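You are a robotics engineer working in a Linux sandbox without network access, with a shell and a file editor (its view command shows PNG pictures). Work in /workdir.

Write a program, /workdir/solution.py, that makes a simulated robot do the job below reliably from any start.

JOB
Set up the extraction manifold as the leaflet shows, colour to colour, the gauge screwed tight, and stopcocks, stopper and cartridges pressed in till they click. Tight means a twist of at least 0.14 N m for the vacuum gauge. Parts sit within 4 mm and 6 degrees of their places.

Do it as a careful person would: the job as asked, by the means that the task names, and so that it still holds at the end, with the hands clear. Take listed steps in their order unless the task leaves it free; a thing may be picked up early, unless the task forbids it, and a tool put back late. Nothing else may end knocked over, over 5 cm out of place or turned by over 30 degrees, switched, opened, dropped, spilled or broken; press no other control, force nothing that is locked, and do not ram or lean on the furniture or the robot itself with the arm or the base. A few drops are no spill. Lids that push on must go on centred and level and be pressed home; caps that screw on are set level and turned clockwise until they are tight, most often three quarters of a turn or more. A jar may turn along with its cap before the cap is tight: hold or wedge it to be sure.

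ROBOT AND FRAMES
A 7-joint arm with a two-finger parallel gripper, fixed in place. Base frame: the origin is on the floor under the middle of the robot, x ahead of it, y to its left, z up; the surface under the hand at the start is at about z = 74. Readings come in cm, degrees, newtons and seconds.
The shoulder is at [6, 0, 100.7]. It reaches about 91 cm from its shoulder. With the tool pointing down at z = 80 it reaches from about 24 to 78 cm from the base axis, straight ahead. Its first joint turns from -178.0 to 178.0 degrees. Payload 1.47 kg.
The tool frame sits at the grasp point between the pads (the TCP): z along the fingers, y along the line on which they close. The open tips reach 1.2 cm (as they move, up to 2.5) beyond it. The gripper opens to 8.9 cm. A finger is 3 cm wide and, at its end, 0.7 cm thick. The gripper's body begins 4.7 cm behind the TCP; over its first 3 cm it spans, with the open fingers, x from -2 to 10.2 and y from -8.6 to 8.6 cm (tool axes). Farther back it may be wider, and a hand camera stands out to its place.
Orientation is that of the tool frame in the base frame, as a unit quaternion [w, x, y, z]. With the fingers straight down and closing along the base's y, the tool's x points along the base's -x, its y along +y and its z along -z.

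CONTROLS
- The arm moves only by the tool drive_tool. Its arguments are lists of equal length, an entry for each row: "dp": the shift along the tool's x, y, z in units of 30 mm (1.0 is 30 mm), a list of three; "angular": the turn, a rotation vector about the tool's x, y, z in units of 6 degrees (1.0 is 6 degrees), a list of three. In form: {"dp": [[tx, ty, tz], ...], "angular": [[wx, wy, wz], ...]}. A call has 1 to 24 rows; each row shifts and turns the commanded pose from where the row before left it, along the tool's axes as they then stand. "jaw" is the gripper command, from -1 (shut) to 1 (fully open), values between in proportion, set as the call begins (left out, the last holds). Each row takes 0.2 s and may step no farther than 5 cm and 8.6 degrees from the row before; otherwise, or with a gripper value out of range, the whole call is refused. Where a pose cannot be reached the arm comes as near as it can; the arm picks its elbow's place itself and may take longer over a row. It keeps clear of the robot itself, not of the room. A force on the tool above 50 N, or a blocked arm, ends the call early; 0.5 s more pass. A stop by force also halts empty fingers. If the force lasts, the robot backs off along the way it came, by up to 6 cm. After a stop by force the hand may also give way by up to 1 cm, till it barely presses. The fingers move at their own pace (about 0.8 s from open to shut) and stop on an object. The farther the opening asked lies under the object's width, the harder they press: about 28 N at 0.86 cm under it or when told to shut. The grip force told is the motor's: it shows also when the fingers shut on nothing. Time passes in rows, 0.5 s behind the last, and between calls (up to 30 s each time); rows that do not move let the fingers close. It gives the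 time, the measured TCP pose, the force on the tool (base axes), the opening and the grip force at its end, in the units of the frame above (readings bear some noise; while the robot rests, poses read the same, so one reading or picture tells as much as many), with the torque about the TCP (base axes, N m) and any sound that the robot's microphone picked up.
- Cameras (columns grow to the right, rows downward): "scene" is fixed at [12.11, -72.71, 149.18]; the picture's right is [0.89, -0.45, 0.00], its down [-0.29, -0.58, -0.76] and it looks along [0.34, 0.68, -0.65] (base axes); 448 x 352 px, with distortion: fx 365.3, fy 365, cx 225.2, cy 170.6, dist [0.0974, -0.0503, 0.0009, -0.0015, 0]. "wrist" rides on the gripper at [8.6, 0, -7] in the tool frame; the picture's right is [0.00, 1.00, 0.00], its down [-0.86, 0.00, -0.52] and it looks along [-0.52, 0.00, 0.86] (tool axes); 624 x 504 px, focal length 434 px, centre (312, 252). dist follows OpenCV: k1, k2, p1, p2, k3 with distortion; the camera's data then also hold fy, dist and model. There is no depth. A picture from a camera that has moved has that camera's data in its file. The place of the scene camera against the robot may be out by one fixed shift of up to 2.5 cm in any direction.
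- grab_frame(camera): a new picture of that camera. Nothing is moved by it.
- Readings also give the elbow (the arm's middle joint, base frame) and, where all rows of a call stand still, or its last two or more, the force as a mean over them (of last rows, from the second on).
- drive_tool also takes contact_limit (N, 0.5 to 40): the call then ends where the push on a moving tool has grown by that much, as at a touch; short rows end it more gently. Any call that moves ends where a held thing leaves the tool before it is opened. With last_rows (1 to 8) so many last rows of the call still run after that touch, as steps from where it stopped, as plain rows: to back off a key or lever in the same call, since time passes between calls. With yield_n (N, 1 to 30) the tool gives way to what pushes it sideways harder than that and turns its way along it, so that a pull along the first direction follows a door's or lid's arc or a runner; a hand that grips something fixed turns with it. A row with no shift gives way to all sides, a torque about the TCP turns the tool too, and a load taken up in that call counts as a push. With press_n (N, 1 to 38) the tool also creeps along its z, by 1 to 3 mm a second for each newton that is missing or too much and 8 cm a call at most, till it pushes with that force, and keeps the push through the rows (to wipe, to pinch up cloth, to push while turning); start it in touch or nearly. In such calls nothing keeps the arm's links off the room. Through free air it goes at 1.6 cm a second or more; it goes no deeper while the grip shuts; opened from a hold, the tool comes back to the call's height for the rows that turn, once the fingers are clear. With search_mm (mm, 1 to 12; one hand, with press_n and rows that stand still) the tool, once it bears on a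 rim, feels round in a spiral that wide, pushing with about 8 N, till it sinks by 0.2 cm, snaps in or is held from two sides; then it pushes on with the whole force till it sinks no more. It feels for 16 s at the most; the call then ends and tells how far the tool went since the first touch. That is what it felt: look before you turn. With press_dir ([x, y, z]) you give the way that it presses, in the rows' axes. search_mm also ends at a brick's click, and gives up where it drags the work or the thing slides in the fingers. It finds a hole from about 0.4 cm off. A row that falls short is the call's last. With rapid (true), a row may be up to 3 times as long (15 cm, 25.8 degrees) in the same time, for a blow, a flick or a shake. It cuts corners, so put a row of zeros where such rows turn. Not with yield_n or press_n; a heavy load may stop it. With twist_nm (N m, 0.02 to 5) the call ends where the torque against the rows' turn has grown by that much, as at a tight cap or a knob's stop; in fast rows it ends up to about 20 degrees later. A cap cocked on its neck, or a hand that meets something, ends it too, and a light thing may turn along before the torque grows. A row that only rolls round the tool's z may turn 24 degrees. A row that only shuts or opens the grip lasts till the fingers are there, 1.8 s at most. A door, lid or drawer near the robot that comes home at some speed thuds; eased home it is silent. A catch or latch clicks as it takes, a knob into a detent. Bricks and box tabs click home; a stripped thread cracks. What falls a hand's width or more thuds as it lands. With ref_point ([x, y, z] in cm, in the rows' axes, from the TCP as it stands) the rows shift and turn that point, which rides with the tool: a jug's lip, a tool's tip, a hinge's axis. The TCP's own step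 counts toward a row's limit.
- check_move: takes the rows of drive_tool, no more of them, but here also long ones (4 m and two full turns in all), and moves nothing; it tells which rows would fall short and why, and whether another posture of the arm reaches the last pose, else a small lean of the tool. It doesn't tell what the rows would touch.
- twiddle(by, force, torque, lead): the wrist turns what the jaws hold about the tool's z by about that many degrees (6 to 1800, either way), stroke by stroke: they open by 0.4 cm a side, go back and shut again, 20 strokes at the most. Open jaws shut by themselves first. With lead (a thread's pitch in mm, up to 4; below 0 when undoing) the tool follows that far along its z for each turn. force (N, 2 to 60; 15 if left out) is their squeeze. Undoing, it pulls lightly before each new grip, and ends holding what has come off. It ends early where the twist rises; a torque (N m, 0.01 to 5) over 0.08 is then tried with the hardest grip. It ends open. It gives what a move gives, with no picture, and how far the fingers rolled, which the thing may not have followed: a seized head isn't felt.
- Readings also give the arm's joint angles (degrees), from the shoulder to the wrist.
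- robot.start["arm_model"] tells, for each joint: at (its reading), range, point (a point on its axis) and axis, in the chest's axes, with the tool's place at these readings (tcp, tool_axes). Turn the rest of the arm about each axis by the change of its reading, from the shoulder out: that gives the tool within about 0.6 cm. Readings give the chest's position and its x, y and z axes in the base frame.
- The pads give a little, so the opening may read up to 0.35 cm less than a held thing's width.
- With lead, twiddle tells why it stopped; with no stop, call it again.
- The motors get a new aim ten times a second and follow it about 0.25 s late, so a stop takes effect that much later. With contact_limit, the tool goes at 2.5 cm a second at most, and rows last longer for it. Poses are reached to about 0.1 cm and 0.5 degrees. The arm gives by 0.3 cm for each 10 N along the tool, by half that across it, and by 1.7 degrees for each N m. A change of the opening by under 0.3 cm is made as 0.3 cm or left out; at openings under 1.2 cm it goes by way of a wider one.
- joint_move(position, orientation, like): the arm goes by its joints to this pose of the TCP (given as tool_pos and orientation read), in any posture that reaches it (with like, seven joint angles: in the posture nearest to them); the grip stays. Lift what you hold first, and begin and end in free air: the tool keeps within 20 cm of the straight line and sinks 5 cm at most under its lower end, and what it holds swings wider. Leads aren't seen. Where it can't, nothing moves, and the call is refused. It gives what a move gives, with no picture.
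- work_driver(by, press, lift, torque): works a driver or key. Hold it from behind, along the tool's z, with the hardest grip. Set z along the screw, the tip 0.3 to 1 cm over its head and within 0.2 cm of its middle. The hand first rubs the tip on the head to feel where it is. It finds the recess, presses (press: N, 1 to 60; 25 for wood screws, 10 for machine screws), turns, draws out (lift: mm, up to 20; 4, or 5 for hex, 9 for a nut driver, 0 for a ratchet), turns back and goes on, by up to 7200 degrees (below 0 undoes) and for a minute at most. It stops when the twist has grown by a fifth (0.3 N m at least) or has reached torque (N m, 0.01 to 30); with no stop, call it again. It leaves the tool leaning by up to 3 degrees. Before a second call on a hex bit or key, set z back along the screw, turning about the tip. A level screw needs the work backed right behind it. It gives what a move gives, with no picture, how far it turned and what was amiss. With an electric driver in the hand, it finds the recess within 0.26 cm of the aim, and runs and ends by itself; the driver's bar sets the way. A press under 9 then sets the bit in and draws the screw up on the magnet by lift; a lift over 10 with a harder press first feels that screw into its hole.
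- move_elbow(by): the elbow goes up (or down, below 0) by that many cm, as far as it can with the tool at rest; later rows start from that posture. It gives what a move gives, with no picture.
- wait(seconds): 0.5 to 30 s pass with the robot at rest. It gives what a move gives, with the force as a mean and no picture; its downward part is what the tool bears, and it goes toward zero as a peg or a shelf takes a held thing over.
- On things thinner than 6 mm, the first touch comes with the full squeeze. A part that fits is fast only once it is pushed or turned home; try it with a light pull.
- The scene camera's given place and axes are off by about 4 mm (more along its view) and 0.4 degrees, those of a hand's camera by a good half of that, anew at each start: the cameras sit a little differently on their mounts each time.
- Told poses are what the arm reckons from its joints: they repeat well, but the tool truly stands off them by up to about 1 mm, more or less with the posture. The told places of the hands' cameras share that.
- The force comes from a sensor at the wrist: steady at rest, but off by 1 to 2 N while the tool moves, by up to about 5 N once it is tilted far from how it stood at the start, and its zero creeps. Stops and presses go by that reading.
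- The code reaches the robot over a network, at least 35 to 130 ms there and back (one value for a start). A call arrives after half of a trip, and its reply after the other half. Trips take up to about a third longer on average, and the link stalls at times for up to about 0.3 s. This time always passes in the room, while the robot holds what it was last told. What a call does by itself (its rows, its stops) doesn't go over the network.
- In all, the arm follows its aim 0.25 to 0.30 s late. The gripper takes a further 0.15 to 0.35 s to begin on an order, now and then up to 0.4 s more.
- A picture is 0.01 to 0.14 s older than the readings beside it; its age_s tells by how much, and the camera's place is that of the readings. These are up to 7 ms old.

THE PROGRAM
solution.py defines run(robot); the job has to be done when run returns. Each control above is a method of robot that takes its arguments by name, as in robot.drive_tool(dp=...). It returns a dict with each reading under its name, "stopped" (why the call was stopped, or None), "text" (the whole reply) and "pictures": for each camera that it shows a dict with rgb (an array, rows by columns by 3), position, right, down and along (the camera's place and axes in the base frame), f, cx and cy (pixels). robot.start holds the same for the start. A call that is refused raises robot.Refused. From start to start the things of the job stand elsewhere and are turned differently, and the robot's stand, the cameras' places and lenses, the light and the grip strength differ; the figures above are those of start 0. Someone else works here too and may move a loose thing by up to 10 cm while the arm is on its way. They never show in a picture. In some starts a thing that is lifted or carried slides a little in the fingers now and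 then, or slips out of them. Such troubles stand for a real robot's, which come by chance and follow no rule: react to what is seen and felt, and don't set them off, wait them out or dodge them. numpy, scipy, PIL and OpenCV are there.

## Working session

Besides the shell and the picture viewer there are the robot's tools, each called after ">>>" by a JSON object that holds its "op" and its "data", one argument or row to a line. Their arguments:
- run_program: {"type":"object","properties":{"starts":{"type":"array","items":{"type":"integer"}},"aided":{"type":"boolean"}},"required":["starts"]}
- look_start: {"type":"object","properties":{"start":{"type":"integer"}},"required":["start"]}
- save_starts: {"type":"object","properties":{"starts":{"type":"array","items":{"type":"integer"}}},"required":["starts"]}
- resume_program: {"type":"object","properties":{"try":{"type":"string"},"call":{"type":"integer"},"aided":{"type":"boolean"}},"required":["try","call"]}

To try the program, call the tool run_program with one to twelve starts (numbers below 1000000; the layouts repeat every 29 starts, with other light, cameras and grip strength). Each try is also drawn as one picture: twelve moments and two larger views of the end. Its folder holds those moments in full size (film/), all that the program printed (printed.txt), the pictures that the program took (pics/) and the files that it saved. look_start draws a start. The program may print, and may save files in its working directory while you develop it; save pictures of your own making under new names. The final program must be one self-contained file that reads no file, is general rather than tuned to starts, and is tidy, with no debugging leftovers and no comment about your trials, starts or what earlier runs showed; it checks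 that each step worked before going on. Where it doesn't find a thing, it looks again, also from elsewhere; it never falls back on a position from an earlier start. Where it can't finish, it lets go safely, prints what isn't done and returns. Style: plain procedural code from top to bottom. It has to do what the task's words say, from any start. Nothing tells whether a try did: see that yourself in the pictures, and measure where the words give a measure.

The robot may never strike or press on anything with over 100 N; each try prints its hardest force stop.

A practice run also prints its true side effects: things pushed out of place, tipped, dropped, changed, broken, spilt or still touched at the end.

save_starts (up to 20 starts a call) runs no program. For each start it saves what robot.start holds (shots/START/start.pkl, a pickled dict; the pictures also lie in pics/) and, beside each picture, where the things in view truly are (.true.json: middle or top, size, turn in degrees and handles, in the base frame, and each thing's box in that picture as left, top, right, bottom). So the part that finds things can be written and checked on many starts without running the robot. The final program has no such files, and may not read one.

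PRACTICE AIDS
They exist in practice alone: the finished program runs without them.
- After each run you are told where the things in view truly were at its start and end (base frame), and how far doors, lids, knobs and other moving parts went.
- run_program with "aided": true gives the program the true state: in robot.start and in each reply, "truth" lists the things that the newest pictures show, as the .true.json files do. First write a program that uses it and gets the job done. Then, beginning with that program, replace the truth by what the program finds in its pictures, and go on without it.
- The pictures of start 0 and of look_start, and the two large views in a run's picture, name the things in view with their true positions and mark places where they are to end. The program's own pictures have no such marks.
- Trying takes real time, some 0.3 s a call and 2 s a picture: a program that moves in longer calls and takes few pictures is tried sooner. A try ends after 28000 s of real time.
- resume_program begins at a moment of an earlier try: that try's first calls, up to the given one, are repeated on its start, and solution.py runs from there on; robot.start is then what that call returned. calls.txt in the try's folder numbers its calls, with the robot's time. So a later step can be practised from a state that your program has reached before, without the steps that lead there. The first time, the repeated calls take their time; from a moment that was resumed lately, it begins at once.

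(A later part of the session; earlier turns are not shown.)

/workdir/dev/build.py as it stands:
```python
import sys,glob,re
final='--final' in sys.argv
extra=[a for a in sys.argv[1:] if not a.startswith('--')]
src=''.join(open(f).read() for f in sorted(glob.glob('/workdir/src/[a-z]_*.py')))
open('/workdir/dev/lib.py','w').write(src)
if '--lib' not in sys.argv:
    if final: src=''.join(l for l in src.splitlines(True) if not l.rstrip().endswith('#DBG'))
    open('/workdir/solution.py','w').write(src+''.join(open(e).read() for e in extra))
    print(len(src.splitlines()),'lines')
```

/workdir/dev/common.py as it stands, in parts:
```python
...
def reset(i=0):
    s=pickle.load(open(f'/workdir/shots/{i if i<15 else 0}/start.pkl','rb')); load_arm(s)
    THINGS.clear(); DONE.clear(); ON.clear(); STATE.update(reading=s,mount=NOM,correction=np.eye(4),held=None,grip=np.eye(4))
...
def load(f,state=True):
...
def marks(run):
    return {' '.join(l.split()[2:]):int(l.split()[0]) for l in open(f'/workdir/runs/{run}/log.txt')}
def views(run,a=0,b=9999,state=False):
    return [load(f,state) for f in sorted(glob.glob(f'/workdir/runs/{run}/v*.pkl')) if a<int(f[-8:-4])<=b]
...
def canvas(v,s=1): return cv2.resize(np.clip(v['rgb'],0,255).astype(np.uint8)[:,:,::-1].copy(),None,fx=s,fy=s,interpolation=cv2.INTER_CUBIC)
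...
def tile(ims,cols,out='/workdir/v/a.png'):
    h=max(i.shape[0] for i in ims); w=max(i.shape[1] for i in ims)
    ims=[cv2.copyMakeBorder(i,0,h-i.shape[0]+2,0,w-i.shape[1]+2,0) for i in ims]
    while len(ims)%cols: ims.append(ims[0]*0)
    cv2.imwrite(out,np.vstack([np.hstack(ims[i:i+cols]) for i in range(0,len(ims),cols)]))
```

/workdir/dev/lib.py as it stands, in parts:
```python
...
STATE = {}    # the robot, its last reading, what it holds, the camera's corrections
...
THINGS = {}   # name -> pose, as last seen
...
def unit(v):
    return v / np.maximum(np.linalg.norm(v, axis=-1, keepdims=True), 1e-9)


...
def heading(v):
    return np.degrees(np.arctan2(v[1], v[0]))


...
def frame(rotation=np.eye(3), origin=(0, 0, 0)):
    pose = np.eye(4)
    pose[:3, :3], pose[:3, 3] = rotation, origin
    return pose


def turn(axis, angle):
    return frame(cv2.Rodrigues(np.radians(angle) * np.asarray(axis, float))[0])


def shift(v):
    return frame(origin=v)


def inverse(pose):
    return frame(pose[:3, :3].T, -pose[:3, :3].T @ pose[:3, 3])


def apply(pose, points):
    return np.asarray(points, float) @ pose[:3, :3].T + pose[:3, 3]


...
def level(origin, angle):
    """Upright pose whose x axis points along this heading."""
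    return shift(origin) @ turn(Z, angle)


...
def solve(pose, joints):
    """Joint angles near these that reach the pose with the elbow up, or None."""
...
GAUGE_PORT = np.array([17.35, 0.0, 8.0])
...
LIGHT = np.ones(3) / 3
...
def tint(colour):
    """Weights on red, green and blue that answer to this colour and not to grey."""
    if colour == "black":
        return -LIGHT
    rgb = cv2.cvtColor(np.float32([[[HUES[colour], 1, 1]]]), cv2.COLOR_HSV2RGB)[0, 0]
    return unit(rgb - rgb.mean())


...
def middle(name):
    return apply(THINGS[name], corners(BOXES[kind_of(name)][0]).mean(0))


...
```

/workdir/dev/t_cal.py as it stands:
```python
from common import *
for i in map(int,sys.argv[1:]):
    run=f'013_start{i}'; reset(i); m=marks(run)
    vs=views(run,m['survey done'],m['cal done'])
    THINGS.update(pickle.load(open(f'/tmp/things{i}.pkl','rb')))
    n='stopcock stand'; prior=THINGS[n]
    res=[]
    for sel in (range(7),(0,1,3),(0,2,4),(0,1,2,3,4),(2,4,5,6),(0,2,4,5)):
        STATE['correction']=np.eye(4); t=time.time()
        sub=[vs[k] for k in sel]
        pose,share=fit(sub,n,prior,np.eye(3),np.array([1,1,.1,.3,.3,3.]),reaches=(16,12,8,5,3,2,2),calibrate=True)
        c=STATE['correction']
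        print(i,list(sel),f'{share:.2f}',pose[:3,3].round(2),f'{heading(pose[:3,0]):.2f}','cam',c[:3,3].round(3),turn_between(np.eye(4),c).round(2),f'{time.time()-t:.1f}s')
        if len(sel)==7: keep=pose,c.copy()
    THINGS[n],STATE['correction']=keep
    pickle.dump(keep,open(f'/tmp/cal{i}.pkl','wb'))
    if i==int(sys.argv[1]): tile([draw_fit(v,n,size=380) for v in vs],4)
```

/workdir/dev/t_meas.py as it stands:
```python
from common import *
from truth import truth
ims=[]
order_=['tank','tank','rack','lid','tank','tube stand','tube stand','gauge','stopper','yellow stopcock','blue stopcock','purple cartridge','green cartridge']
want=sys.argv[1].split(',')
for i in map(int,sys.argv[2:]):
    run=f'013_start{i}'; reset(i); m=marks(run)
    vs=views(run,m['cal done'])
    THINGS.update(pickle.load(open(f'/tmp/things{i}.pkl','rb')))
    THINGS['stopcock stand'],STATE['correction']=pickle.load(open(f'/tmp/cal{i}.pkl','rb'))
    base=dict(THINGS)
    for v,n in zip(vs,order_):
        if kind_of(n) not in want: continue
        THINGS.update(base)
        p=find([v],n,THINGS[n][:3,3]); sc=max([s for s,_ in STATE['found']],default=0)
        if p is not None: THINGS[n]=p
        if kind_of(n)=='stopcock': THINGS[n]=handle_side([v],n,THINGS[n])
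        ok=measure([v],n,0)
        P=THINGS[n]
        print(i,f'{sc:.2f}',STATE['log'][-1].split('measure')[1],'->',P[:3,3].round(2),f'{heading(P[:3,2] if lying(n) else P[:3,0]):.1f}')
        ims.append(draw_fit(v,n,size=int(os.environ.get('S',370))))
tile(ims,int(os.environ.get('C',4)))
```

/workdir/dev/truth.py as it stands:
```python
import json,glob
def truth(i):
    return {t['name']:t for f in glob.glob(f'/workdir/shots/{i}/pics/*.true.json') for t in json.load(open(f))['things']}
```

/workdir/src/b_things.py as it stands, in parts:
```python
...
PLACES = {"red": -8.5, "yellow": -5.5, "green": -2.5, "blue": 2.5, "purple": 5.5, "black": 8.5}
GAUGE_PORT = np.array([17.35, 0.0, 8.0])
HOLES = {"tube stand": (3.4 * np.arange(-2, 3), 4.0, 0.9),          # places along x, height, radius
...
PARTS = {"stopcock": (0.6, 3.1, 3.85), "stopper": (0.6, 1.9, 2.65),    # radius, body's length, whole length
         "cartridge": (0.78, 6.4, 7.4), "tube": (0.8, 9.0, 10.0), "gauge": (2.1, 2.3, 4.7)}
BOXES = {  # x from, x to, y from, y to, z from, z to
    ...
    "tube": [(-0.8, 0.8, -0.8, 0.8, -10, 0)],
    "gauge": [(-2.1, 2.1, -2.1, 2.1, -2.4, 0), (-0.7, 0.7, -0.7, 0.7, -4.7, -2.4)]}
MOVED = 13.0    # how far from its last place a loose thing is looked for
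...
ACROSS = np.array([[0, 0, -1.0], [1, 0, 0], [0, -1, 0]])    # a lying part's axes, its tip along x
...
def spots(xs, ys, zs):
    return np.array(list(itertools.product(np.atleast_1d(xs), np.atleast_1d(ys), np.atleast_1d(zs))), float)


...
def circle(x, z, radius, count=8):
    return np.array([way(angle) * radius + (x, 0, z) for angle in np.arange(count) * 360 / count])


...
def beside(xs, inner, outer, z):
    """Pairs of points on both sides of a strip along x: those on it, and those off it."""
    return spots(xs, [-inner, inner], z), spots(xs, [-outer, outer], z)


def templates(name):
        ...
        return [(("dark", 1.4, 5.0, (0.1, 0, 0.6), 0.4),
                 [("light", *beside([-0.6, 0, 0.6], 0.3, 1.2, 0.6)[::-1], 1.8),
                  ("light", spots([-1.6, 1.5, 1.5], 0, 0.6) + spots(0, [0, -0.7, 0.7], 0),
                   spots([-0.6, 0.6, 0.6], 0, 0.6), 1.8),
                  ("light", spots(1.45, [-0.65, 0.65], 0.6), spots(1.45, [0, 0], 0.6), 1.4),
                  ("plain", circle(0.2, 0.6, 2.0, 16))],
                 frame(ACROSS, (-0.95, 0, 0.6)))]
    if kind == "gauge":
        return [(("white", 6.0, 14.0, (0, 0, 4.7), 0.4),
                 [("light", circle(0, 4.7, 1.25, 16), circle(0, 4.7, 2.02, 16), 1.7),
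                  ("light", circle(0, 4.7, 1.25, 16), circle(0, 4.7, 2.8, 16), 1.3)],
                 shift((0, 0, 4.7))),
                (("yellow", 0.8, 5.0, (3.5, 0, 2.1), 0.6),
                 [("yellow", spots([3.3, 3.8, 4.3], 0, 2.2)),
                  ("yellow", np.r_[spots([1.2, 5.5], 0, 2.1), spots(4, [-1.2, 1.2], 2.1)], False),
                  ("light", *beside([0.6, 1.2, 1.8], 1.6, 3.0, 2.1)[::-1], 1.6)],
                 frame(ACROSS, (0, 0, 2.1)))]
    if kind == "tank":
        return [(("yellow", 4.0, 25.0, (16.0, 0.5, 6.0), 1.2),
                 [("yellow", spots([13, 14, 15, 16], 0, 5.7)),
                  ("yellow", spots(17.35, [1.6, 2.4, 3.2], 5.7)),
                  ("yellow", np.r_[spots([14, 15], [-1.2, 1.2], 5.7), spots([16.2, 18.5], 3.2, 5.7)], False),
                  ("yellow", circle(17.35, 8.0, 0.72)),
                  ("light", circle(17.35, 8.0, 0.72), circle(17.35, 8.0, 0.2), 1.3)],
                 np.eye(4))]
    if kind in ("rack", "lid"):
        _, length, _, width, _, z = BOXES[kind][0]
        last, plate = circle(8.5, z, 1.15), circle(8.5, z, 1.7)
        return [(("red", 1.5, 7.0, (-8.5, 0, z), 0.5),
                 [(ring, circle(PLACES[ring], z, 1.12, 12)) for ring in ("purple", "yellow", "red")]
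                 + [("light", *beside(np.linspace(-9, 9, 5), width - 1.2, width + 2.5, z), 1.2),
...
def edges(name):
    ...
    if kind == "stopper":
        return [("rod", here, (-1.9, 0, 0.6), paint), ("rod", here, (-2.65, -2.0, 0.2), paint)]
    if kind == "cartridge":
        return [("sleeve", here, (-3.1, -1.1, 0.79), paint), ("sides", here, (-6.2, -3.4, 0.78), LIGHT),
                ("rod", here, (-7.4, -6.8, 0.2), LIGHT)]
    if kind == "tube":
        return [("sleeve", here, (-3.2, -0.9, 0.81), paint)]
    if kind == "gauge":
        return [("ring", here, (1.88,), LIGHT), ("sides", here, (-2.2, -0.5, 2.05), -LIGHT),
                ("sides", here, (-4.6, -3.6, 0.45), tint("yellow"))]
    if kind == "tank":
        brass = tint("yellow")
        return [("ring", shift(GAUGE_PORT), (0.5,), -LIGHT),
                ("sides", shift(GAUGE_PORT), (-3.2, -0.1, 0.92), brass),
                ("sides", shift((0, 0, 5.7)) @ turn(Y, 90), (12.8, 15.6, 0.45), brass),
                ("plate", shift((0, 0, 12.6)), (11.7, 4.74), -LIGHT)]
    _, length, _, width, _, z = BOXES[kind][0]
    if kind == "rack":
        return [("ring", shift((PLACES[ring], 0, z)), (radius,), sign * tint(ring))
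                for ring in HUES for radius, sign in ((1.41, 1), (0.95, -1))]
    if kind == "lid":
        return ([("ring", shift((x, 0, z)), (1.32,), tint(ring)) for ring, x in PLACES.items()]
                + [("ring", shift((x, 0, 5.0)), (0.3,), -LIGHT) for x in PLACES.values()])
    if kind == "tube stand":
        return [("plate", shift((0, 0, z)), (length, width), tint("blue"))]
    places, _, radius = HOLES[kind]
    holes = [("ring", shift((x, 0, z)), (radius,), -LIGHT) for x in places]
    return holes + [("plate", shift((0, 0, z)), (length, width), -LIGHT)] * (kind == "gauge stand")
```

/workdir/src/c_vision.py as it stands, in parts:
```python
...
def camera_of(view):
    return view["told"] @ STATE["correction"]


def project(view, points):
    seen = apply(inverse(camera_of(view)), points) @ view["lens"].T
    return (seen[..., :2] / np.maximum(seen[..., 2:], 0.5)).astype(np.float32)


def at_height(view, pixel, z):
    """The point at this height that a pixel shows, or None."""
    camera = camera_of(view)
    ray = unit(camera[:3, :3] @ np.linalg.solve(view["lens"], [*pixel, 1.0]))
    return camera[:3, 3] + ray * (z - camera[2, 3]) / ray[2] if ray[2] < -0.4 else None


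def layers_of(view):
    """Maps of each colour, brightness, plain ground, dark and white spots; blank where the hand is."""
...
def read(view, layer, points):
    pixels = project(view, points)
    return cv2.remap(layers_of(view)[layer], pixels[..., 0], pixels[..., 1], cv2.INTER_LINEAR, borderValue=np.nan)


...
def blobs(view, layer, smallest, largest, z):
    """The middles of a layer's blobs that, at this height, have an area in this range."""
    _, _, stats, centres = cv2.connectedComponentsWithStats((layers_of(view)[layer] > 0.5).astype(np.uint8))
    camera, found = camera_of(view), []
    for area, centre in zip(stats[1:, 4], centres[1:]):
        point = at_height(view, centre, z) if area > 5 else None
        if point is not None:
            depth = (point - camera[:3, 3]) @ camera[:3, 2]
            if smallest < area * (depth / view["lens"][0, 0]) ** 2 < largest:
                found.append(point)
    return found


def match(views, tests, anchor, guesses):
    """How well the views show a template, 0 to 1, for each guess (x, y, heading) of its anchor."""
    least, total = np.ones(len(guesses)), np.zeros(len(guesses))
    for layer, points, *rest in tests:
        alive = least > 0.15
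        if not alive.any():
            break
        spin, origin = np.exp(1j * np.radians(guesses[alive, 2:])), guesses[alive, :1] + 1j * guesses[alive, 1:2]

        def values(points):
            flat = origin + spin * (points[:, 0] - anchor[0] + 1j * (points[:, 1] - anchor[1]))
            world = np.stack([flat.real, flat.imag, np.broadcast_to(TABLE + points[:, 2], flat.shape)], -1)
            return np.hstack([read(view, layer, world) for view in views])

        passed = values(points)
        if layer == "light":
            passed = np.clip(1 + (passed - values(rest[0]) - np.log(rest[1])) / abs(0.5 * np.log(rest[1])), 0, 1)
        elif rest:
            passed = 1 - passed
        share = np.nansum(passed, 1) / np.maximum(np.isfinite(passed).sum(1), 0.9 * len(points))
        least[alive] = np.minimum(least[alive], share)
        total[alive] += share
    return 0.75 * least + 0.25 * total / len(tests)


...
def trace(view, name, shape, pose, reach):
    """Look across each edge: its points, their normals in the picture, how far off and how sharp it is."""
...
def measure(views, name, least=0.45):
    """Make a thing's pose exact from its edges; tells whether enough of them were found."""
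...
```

```bash
cd /workdir/dev; python t_size.py "stopper,yellow stopcock,blue stopcock,purple cartridge,green cartridge,cartridge stand,gauge stand" 2>&1 | grep -v Warn
```

```text
stopper
    0 2 0.76 34.25 0.75 74.58 1.2
    1 2 0.85 49.24 -46.88 74.26 0.7
    3 3 0.78 36.42 -1.88 74.56 -2.5
    4 9 0.78 35.96 -25.87 74.52 -2.7
    7 3 0.67 34.67 -14.54 74.61 1.1
    9 4 0.77 56.68 -15.51 74.48 -1.7
    10 2 0.8 62.97 -29.46 74.57 -1.4
  off [-0.014 -0.006]
  sharp [0.94 0.87]
Traceback (most recent call last):
  File "/workdir/dev/t_size.py", line 26, in <module>
    pts,nn,off,s=trace(v,n,[e],P2,3)
                 ~~~~~^^^^^^^^^^^^^^
  File "/workdir/dev/lib.py", line 600, in trace
    profile += cv2.remap(view["rgb"], grid[..., 0], grid[..., 1], cv2.INTER_LINEAR,
               ~~~~~~~~~^^^^^^^^^^^^^^^^^^^^^^^^^^^^^^^^^^^^^^^^^^^^^^^^^^^^^^^^^^^
cv2.error: OpenCV(4.12.0) /io/opencv/modules/imgproc/src/imgwarp.cpp:1703: error: (-215:Assertion failed) !_map1.empty() in function 'remap'
```

```bash
cd /workdir; python - <<'E'
s=open('src/c_vision.py').read()
s=s.replace("""    pixels = project(view, points)
    runs = unit(""","""    if len(points) == 0:
        return points, np.zeros((0, 2)), np.zeros(0), np.zeros(0)
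    pixels = project(view, points)
    runs = unit(""")
open('src/c_vision.py','w').write(s)
E
cd dev; cat > t_brass.py <<'E'
from common import *
np.set_printoptions(linewidth=200,suppress=True)
TR={0:(57,17.5,-90),10:(52,12.5,-90),4:(52,12.5,-90)}
data=[]
for i in TR:
    run=f'013_start{i}'; reset(i); m=marks(run)
    vs=views(run,0); _,c=pickle.load(open(f'/tmp/cal{i}.pkl','rb')); STATE['correction']=c
    T=level((*TR[i][:2],74),TR[i][2]); p=apply(T,(15,0,6))
    def good(v):
        u=project(v,p); return 40<u[0]<584 and 40<u[1]<400 and np.linalg.norm(camera_of(v)[:3,3]-p)<45 and not v['hidden'][int(u[1]),int(u[0])]
    data.append((T,c,[v for v in vs if good(v)]))
brass=tint('yellow')
def test(label,e):
    A=[];b=[]
    for T,c,vs in data:
        STATE['correction']=c
        for v in vs:
            pts,n,off,s=trace(v,'tank',[e],T,5)
            cam=camera_of(v); seen=apply(inverse(cam),pts)
            pull=np.c_[n,-np.sum(n*seen[:,:2],1)/seen[:,2]]*434/seen[:,2:]
            w=pull@cam[:3,:3].T@T[:3,:3]
            k=s>.5
            A.append(np.c_[w,434/seen[:,2]][k]); b.append(off[k])
    A=np.vstack(A);b=np.concatenate(b); x=np.zeros(4)
    for t in (4,2,1,.7,.7):
        w=1/(1+((b-A@x)/t)**2)**2; x=np.linalg.solve(A.T*w@A+np.eye(4),A.T*w@b)
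    print(label,'dx dy dz dr',x.round(3),'inl',np.mean(np.abs(b-A@x)<1).round(2),len(b))
test('ring',("ring", shift(GAUGE_PORT), (0.5,), -LIGHT))
test('column',("sides", shift(GAUGE_PORT), (-3.2, -0.1, 0.92), brass))
test('pipe',("sides", shift((0, 0, 5.7)) @ turn(Y, 90), (12.8, 15.6, 0.45), brass))
test('pipe',("sides", shift((0, 0, 6.0)) @ turn(Y, 90), (12.8, 15.6, 0.5), brass))
test('barb',("sides", shift((17.35, 0, 6.0)) @ turn(X, -90), (1.3, 3.8, 0.36), brass))
test('rim',("plate", shift((0, 0, 12.6)), (11.7, 4.74), -LIGHT))
E
python t_brass.py; python t_size.py "gauge,tube stand,yellow stopcock,blue stopcock,purple cartridge,green cartridge,cartridge stand,gauge stand" 2>&1 | grep -v Warn | grep -v '^    [1347] '
```

```text
ring dx dy dz dr [-0.13   0.03  -0.185  0.01 ] inl 0.77 161
column dx dy dz dr [-0.14  -0.016 -0.     0.059] inl 0.74 233
pipe dx dy dz dr [0.001 0.016 0.12  0.117] inl 0.82 335
pipe dx dy dz dr [ 0.     0.022 -0.176  0.066] inl 0.81 345
barb dx dy dz dr [-0.13   0.001 -0.374  0.016] inl 0.73 261
rim dx dy dz dr [-0.019  0.013  0.167 -0.025] inl 0.62 979
  r=np.array(rows); print('  off',np.nanmedian(r[...,0],0).round(3)); print('  sharp',np.nanmedian(r[...,1],0).round(2))
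gauge
    0 3 1.0 37.85 -28.86 78.74 12.5
    9 2 1.0 33.75 -33.51 78.9 75.3
    10 8 0.92 37.48 -29.5 78.85 2.5
    12 2 1.0 51.45 45.99 78.67 18.6
  off [ 0.016    nan -0.058]
  sharp [1.    nan 0.29]
tube stand
    0 4 0.89 39.49 49.23 74.03 84.8
    9 4 0.91 35.35 33.86 73.99 90.1
    10 5 0.9 35.31 40.35 74.01 88.0
    12 3 0.91 3.68 49.86 73.92 131.8
  off [-0.009]
  sharp [0.93]
yellow stopcock
    0 3 0.72 35.72 -7.41 74.58 -3.5
    9 1 0.6 53.98 -48.78 74.07 -0.3
    10 2 0.48 42.37 -7.88 75.12 8.4
    12 2 0.55 37.89 16.11 74.4 -0.9
  off [-0.007  0.009  0.053 -0.025 -0.005]
  sharp [0.97 1.   0.41 0.99 0.78]
blue stopcock
    0 3 0.81 64.36 -0.68 74.25 -6.9
    9 6 0.73 43.28 -43.27 74.58 0.6
    10 3 0.78 47.68 -42.88 74.59 -2.4
    12 1 0.86 56.97 -4.53 74.32 1.2
  off [-0.024 -0.004    nan -0.028 -0.006]
  sharp [0.98 1.    nan 1.   0.98]
purple cartridge
    0 5 0.83 52.13 -4.1 75.04 2.7
    9 2 0.92 37.87 -2.96 75.0 1.7
    10 3 0.82 61.97 -9.26 74.76 0.9
  off [-0.008  0.013  0.008]
  sharp [0.99 1.   0.89]
green cartridge
    0 5 0.89 45.96 7.88 74.97 1.8
    9 1 0.94 73.14 -44.63 74.82 -1.3
    10 3 0.8 66.46 10.68 74.91 1.4
  off [-0.013  0.01  -0.006]
  sharp [0.98 1.   0.92]
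cartridge stand
    0 4 0.97 62.52 -18.51 73.95 89.8
    9 4 0.96 57.47 -28.5 73.95 90.0
    10 5 0.94 57.44 -23.55 73.97 90.0
    12 4 0.94 64.26 24.1 73.88 135.1
  off [ 0.003  0.005  0.004  0.005 -0.002]
  sharp [1. 1. 1. 1. 1.]
gauge stand
    0 7 0.35 40.54 -14.97 73.95 49.4
    9 8 0.36 35.49 -24.99 73.91 53.0
    10 10 0.1 36.1 -19.6 74.47 -49.5
    12 7 0.31 46.26 11.01 73.89 13.7
  off [0.009 0.05 ]
  sharp [1.   0.24]
```

```bash
cd /workdir; python - <<'E'
s=open('src/b_things.py').read()
s=s.replace("GAUGE_PORT = np.array([17.35, 0.0, 8.0])","GAUGE_PORT = np.array([17.23, 0.0, 7.85])")
s=s.replace("""                ("sides", shift(GAUGE_PORT), (-3.2, -0.1, 0.92), brass),
                ("sides", shift((0, 0, 5.7)) @ turn(Y, 90), (12.8, 15.6, 0.45), brass),
                ("plate", shift((0, 0, 12.6)), (11.7, 4.74), -LIGHT)]""","""                ("sides", shift(GAUGE_PORT), (-3.1, -0.1, 0.98), brass),
                ("sides", shift((0, 0, 5.8)) @ turn(Y, 90), (12.8, 15.8, 0.57), brass),
                ("sides", shift((GAUGE_PORT[0], 0, 5.7)) @ turn(X, -90), (1.3, 3.8, 0.38), brass),
                ("plate", shift((0, 0, 12.77)), (11.69, 4.72), -LIGHT)]""")
s=s.replace("((1.41, 1), (0.95, -1))","((1.39, 1), (0.875, -1))")
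s=s.replace('("ring", shift((x, 0, 5.0)), (0.3,), -LIGHT)','("ring", shift((x, 0, 5.0)), (0.21,), -LIGHT)')
s=s.replace("""    holes = [("ring", shift((x, 0, z)), (radius,), -LIGHT) for x in places]
    return holes + [("plate", shift((0, 0, z)), (length, width), -LIGHT)] * (kind == "gauge stand")
""","""    return [("ring", shift((x, 0, z - 0.07)), (radius,), -LIGHT) for x in places]
""")
s=s.replace("spots([13, 14, 15, 16], 0, 5.7)","spots([13, 14, 15, 16], 0, 5.8)").replace("spots(17.35, [1.6, 2.4, 3.2], 5.7)","spots(17.23, [1.6, 2.4, 3.2], 5.7)").replace("spots([14, 15], [-1.2, 1.2], 5.7), spots([16.2, 18.5], 3.2, 5.7)","spots([14, 15], [-1.1, 1.1], 5.8), spots([16.2, 18.3], 3.2, 5.7)").replace("circle(17.35, 8.0,","circle(17.23, 7.85,")
open('src/b_things.py','w').write(s)
E
cd dev; python t_cal.py 0 1 3 4 7 9 10 12 | grep '0, 1, 2, 3, 4, 5, 6' | cut -c 24-;  S=185 C=8 python t_meas.py stopcock,cartridge,stopper,gauge 0 1 3 4 7 9 10 12 | cut -c1-60
```

```text
 0.93 [ 51.01 -18.49  73.99] -90.13 cam [ 0.048 -0.03   0.375] [0.01 0.06 0.02] 0.1s
 0.97 [ 41.07 -33.44  74.03] -90.17 cam [ 0.064 -0.29   0.127] [ 0.01 -0.23  0.19] 0.1s
 0.93 [ 46.02 -28.52  73.96] -89.83 cam [-0.032 -0.019 -0.236] [ 0.14 -0.15 -0.13] 0.1s
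 0.93 [ 46.7  -22.51  74.02] -87.91 cam [ 0.165  0.104 -0.109] [ 0.13 -0.07  0.08] 0.1s
 0.99 [ 47.4  -23.09  73.94] -88.80 cam [ 0.042 -0.114 -0.428] [ 0.15  0.21 -0.02] 0.1s
 0.95 [ 45.98 -28.49  73.96] -90.04 cam [ 0.011 -0.04  -0.124] [-0.1  -0.11  0.02] 0.1s
] 0.99 [ 45.97 -23.54  74.01] -90.08 cam [ 0.213 -0.12   0.312] [-0.12  0.16 -0.06] 0.1s
] 0.97 [56.14 15.96 73.94] -44.95 cam [-0.03  -0.254 -0.221] [-0.15 -0.01 -0.08] 0.1s
0 0.95  gauge 1.00 d[0.02 0.04 0.06] r[ 0.  0. -0.] -> [ 37.
0 0.95  stopper 0.79 d[-0.3   0.02 -0.01] r[ 0.1  0.  -1.2] 
0 0.95  yellow stopcock 0.72 d[-0.27 -0.18 -0.02] r[-12.3  -
0 0.95  blue stopcock 0.72 d[-0.18 -0.03 -0.01] r[-2.8  0.2 
0 0.95  purple cartridge 0.94 d[0.   0.37 0.02] r[-2.   1.1 
0 0.95  green cartridge 0.94 d[0.2  0.04 0.02] r[-0.5  1.1  
1 0.95  gauge 0.00 d[0. 0. 0.] r[0. 0. 0.] -> [ 27.53 -21.34
1 0.95  stopper 0.25 d[0.27 0.07 0.  ] r[ 0.1  0.1 -1. ] -> 
1 0.95  yellow stopcock 0.66 d[-0.27  0.26 -0.01] r[-22.6  -
1 0.95  blue stopcock 0.84 d[-0.04  0.31 -0.02] r[31.2 -0.1 
1 0.95  purple cartridge 0.90 d[0.19 0.14 0.02] r[-1.3  1.1 
1 0.95  green cartridge 0.81 d[-0.3   0.07  0.01] r[-4.2  1.
3 0.66  gauge 0.00 d[0. 0. 0.] r[0. 0. 0.] -> [ 33.5 -42.2  
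3 0.95  stopper 0.79 d[-0.31  0.17 -0.01] r[ 0.1 -0.   4.1] 
3 0.95  yellow stopcock 0.63 d[ 0.14 -0.08 -0.01] r[-3.9 -0.
3 0.95  blue stopcock 0.62 d[-0.13 -0.21 -0.  ] r[-12.1  -0.
3 0.95  purple cartridge 0.93 d[0.19 0.33 0.01] r[-6.2  0.8 
3 0.95  green cartridge 0.92 d[ 0.25 -0.16 -0.01] r[-0.2  0.
4 0.95  gauge 1.00 d[0.02 0.01 0.06] r[-0. -0. -0.] -> [41.5
4 0.95  stopper 0.77 d[-0.27  0.03 -0.  ] r[ 0.5  0.1 -3.3] 
4 0.95  yellow stopcock 0.67 d[ 0.02  0.   -0.03] r[-2.5 -0.
4 0.95  blue stopcock 0.74 d[-0.12 -0.09 -0.02] r[-1.4 -0.  
4 0.95  purple cartridge 0.96 d[0.15 0.37 0.02] r[-3.1  1.3 
4 0.95  green cartridge 0.92 d[-0.29  0.17 -0.  ] r[-1.6  0.
7 0.95  gauge 1.00 d[ 0.04 -0.    0.06] r[-0. -0. -0.] -> [4
7 0.90  stopper 0.73 d[ 0.25 -0.18 -0.01] r[-0.2 -0.1 -1.6] 
7 0.84  yellow stopcock 0.40 d[-0.01  0.49 -0.  ] r[-0.1 -0.
7 0.95  blue stopcock 0.74 d[-0.1   0.17 -0.01] r[19.4  0.2 
7 0.95  purple cartridge 0.81 d[-0.3   0.34  0.01] r[-4.1  0
7 0.95  green cartridge 0.81 d[-0.2  -0.31  0.02] r[ 0.6  0.
9 0.95  gauge 1.00 d[0.02 0.02 0.06] r[0. 0. 0.] -> [ 33.75 
9 0.93  stopper 0.73 d[-0.11 -0.34 -0.01] r[-1.6 -0.1 -9.1] 
9 0.95  yellow stopcock 0.69 d[-0.08  0.03 -0.01] r[13.9 -0.
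9 0.95  blue stopcock 0.60 d[-0.13  0.08 -0.02] r[12.3 -0.4 
9 0.95  purple cartridge 0.94 d[-0.19  0.36  0.01] r[-2.   1
9 0.95  green cartridge 0.81 d[-0.03  0.33  0.01] r[-0.8  0.
10 0.95  gauge 1.00 d[0.02 0.01 0.05] r[ 0. -0. -0.] -> [ 37
10 0.95  stopper 0.76 d[-0.1  -0.23 -0.01] r[ 0.7  0.1 -5.3]
10 0.95  yellow stopcock 0.70 d[ 0.12 -0.06 -0.02] r[-3.1 -0
10 0.95  blue stopcock 0.73 d[-0.24  0.24 -0.03] r[ 2.6 -0.5
10 0.95  purple cartridge 0.84 d[-0.24  0.39  0.02] r[-3.7  
10 0.95  green cartridge 0.81 d[-0.31  0.38  0.  ] r[-5.1  0
```

View /workdir/v/a.png

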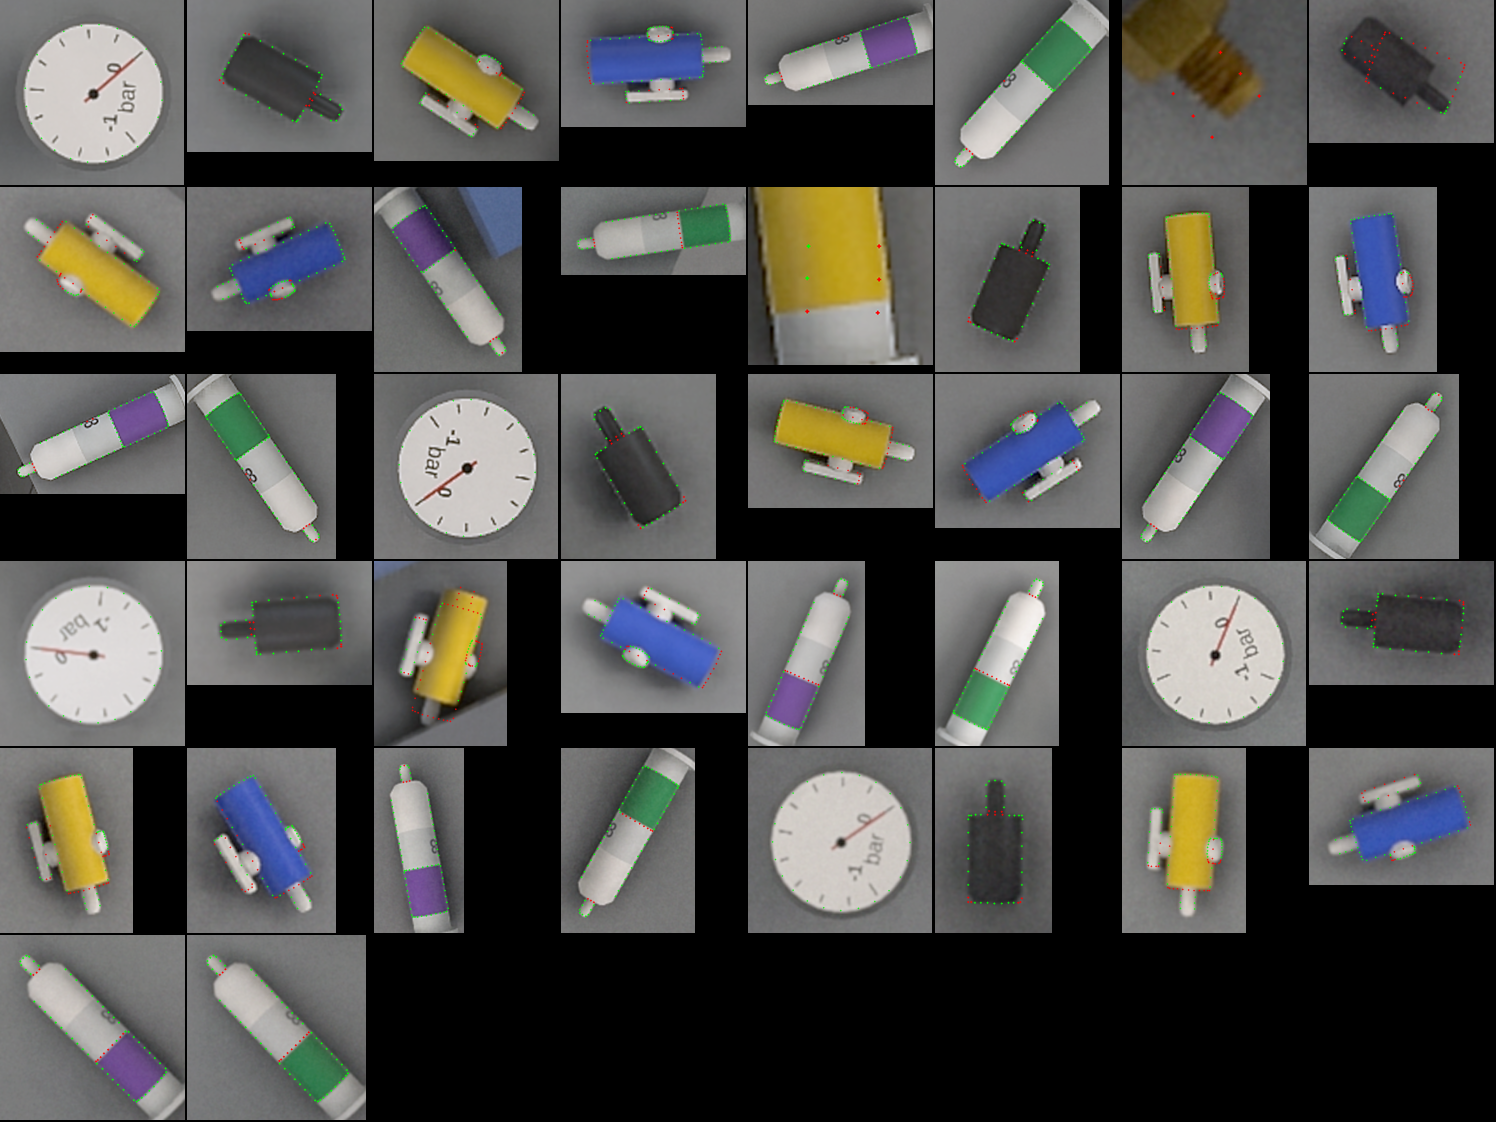

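```bash
cd /workdir/dev; cat > /tmp/g.py <<'E'
import sys; sys.path.insert(0,'/workdir/dev')
from common import *
reset(1); run='013_start1'; m=marks(run); vs=views(run,m['cal done']); a=canvas(vs[7])
im=cv2.imread('/workdir/v/f3.png')
cv2.imwrite('/workdir/v/b.png',(255*(a/255.)**.7).astype(np.uint8)[60:360,130:480])
E
python /tmp/g.py; grep -il gauge /workdir/shots/*/pics/*.true.json | head -20
```

```text
(no output)
```

View /workdir/v/f3.png

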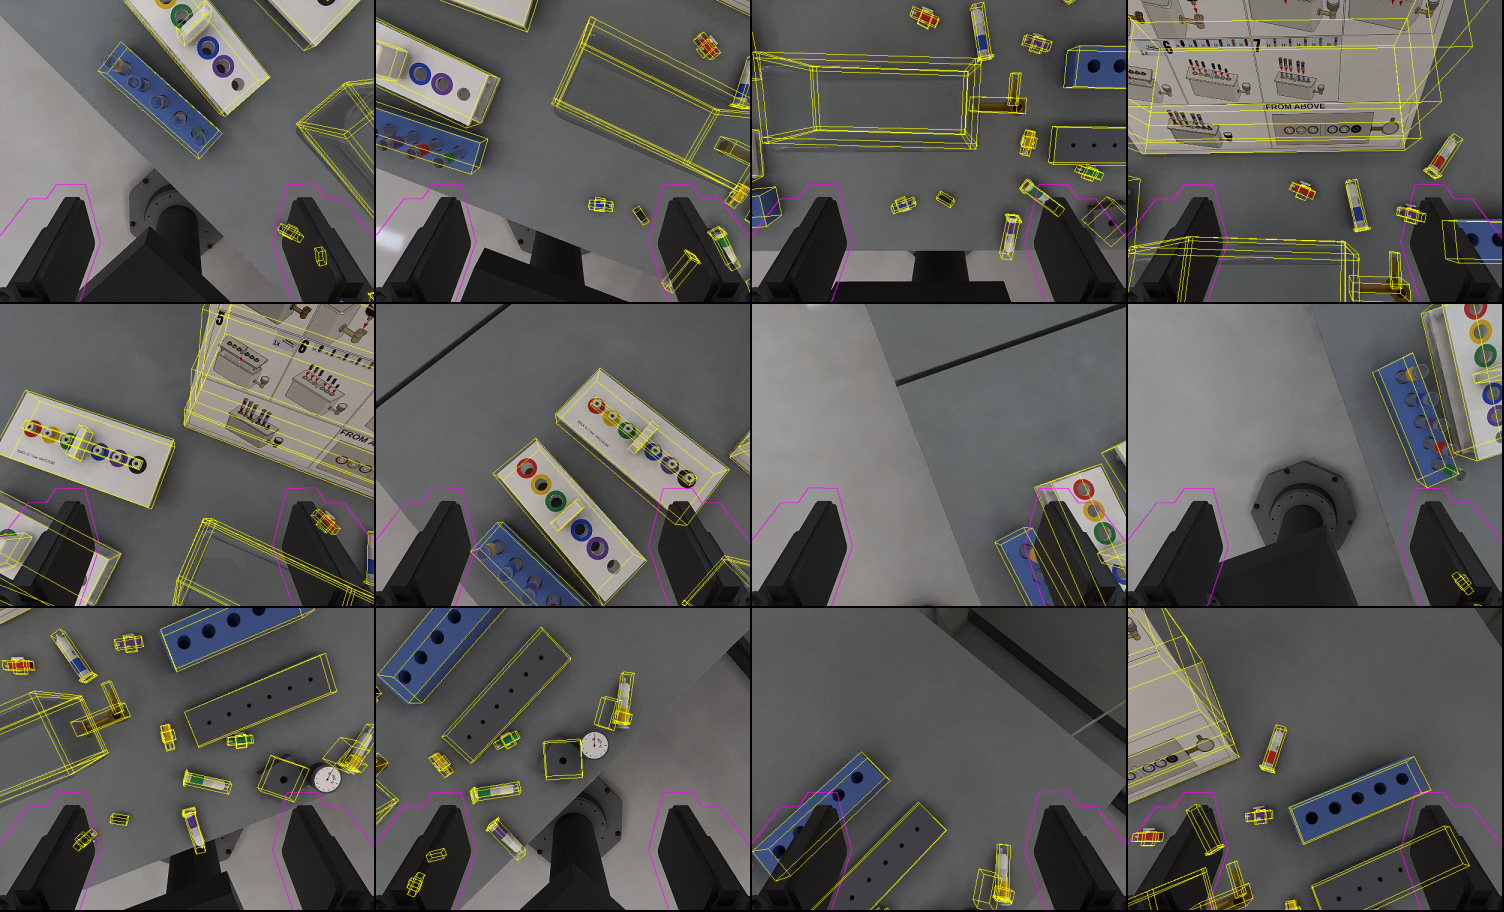

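View /workdir/v/b.png

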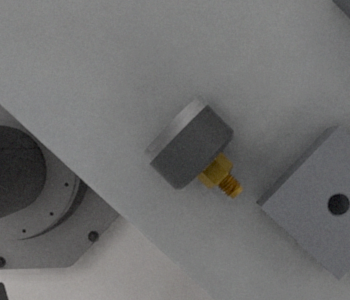

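```bash
cd /workdir/dev; cat > /tmp/g.py <<'E'
import sys; sys.path.insert(0,'/workdir/dev')
from common import *
reset(1); run='013_start1'; m=marks(run); vs=views(run,0); _,STATE['correction']=pickle.load(open('/tmp/cal1.pkl','rb'))
THINGS.update(pickle.load(open('/tmp/things1.pkl','rb'))); P=THINGS['gauge']; print(P.round(2))
T=level((*P[:2,3],74),heading(-P[:3,2])); ims=[]
for v in vs:
    u=project(v,middle('gauge'))
    if not(30<u[0]<594 and 30<u[1]<470) or v['hidden'][int(u[1]),int(u[0])]: continue
    xs=np.arange(-1.5,6,.025); ys=np.arange(3,-3,-.025)
    g=np.stack([*np.meshgrid(xs,ys),np.full((len(ys),len(xs)),2.1)],-1)
    p=project(v,apply(T,g)); im=cv2.remap(v['rgb'],p[...,0],p[...,1],cv2.INTER_CUBIC); im=np.clip(im*1.8,0,255).astype(np.uint8)[:,:,::-1].copy()
    for x in range(-1,6):
        for y in range(-2,3): cv2.circle(im,(int((x+1.5)/.025),int((3-y)/.025)),1,(0,0,255),-1)
    cv2.putText(im,str(apply(inverse(T),camera_of(v)[:3,3]).round().astype(int)),(2,12),0,.45,(0,255,255),1); ims.append(im)
tile(ims[:10],5)
E
python /tmp/g.py
```

```text
[[  1.     0.    -0.    27.02]
 [  0.     0.     1.   -21.1 ]
 [  0.    -1.     0.    76.1 ]
 [  0.     0.     0.     1.  ]]
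```

View /workdir/v/a.png

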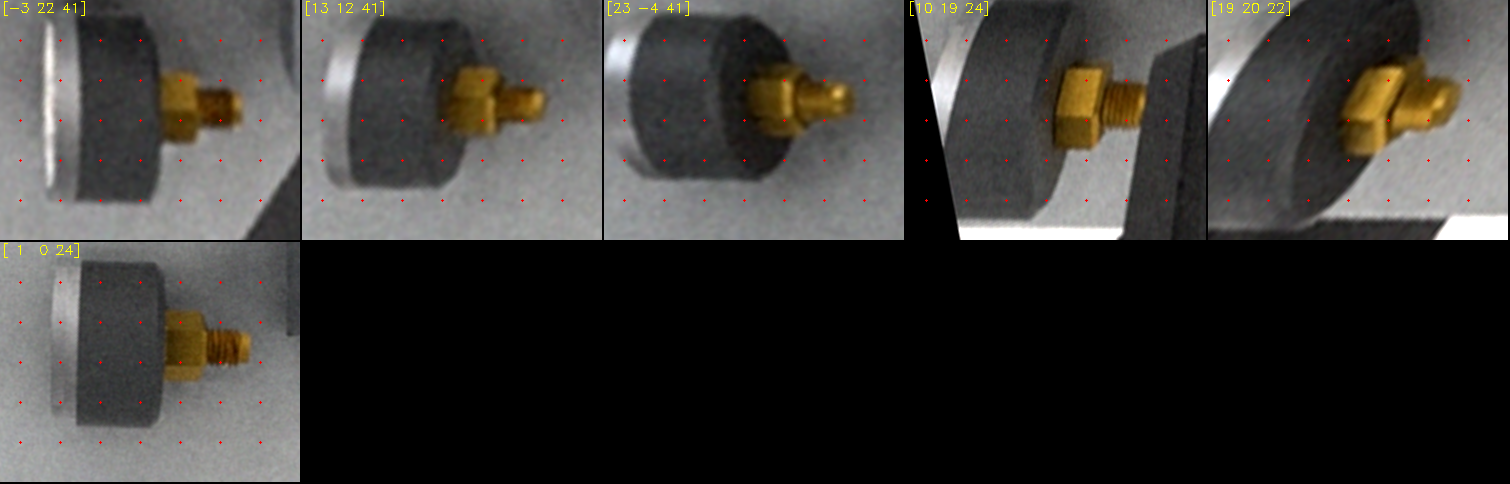

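```bash
cd /workdir; python - <<'E'
s=open('src/b_things.py').read()
s=s.replace('"gauge": (2.1, 2.3, 4.7)}','"gauge": (2.05, 2.65, 4.8)}')
s=s.replace('"gauge": [(-2.1, 2.1, -2.1, 2.1, -2.4, 0), (-0.7, 0.7, -0.7, 0.7, -4.7, -2.4)]}','"gauge": [(-2.05, 2.05, -2.05, 2.05, -2.65, 0), (-0.7, 0.7, -0.7, 0.7, -4.8, -2.65)]}')
a=s.index('        return [(("white", 6.0'); b=s.index('    if kind == "tank":')
s=s[:a]+'''        return [(("white", 6.0, 14.0, (0, 0, 4.8), 0.4),
                 [("light", circle(0, 4.8, 1.25, 16), circle(0, 4.8, 2.02, 16), 1.7),
                  ("light", circle(0, 4.8, 1.25, 16), circle(0, 4.8, 2.8, 16), 1.25)],
                 shift((0, 0, 4.8))),
                (("yellow", 1.2, 5.0, (3.5, 0, 2.05), 0.6),
                 [("yellow", np.r_[spots(3.2, [-0.55, 0, 0.55], 2.3), spots([4.0, 4.5], 0, 2.1)]),
                  ("yellow", np.r_[spots([1.2, 5.7], 0, 2.05), spots(4.6, [-1.1, 1.1], 2.05)], False),
                  ("light", *beside([1.0, 1.6, 2.2], 1.6, 3.2, 2.05)[::-1], 1.3),
                  ("light", spots(0.3, [-0.6, 0, 0.6], 4.0), spots(1.4, [-0.6, 0, 0.6], 4.0), 1.3)],
                 frame(ACROSS, (0, 0, 2.05)))]
'''+s[b:]
s=s.replace('''        return [("ring", here, (1.88,), LIGHT), ("sides", here, (-2.2, -0.5, 2.05), -LIGHT),
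                ("sides", here, (-4.6, -3.6, 0.45), tint("yellow"))]''','''        return [("ring", here, (1.89,), LIGHT), ("sleeve", here, (-2.6, -0.62, 2.05), -LIGHT),
                ("rod", here, (-4.8, -3.8, 0.45), tint("yellow")), ("sides", here, (-3.6, -2.8, 0.82), tint("yellow"))]''')
open('src/b_things.py','w').write(s)
s=open('src/c_vision.py').read()
a=s.index('    _, _, stats, centres = cv2.conn'); b=s.index('def match(')
s=s[:a]+'''    camera, found = camera_of(view), []
    for threshold in (0.5, 0.85):
        _, _, stats, centres = cv2.connectedComponentsWithStats(np.uint8(layers_of(view)[layer] > threshold))
        for area, centre in zip(stats[1:, 4], centres[1:]):
            point = at_height(view, centre, z) if area > 5 else None
            if point is not None and all(np.linalg.norm(point - other) > 0.3 for other in found):
                depth = (point - camera[:3, 3]) @ camera[:3, 2]
                if smallest < area * (depth / view["lens"][0, 0]) ** 2 < largest:
                    found.append(point)
    return found


'''+s[b:]
open('src/c_vision.py','w').write(s)
E
cd dev; python t_find.py 1 3 7 4; cat > /tmp/g.py <<'E'
import sys; sys.path.insert(0,'/workdir/dev')
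from common import *
ims=[]
for i in (0,1,4,12):
    reset(i); run=f'013_start{i}'; m=marks(run); vs=views(run,m['cal done'])[5:7]; _,STATE['correction']=pickle.load(open(f'/tmp/cal{i}.pkl','rb'))
    THINGS.update(pickle.load(open(f'/tmp/things{i}.pkl','rb'))); measure(vs,'tube stand')
    for v in vs:
        u=project(v,THINGS['tube stand'][:3,3]+Z*6); ims.append(cv2.getRectSubPix((255*(canvas(v)/255.)**.7).astype(np.uint8),(370,370),tuple(map(float,u))))
tile(ims,4)
E
python /tmp/g.py
```

```text
1 6s lid:0.88/0.00 ; leaf [ 5. 23.] 4; cartridge stand:0.95/0.86 ; yellow cartridge:0.77/0.00 ; gauge stand:0.94/0.75 ; stopper:1.03/0.74 
3 6s leaf [ 1. 19.] -1; tube stand:0.95/0.83 ; stopcock stand:1.03/0.78 ; gauge:1.03/0.78 ; gauge stand:0.96/0.79 ; stopper:1.07/0.88 
7 6s lid:0.76/0.00 ; leaf [ 3. 24.] -0; cartridge stand:1.01/0.86 ; gauge:1.03/0.88 ; gauge stand:0.97/0.84 ; stopper:1.04/0.84 
4 7s lid:0.85/0.00 ; leaf [ 3. 23.] 9; cartridge stand:1.01/0.83 ; tube stand:1.03/0.87 ; stopcock stand:1.03/0.76 ; blue cartridge:0.80/0.00 ; gauge:1.03/0.91 ; gauge stand:0.97/0.84 ; stopper:1.03/0.88 
```

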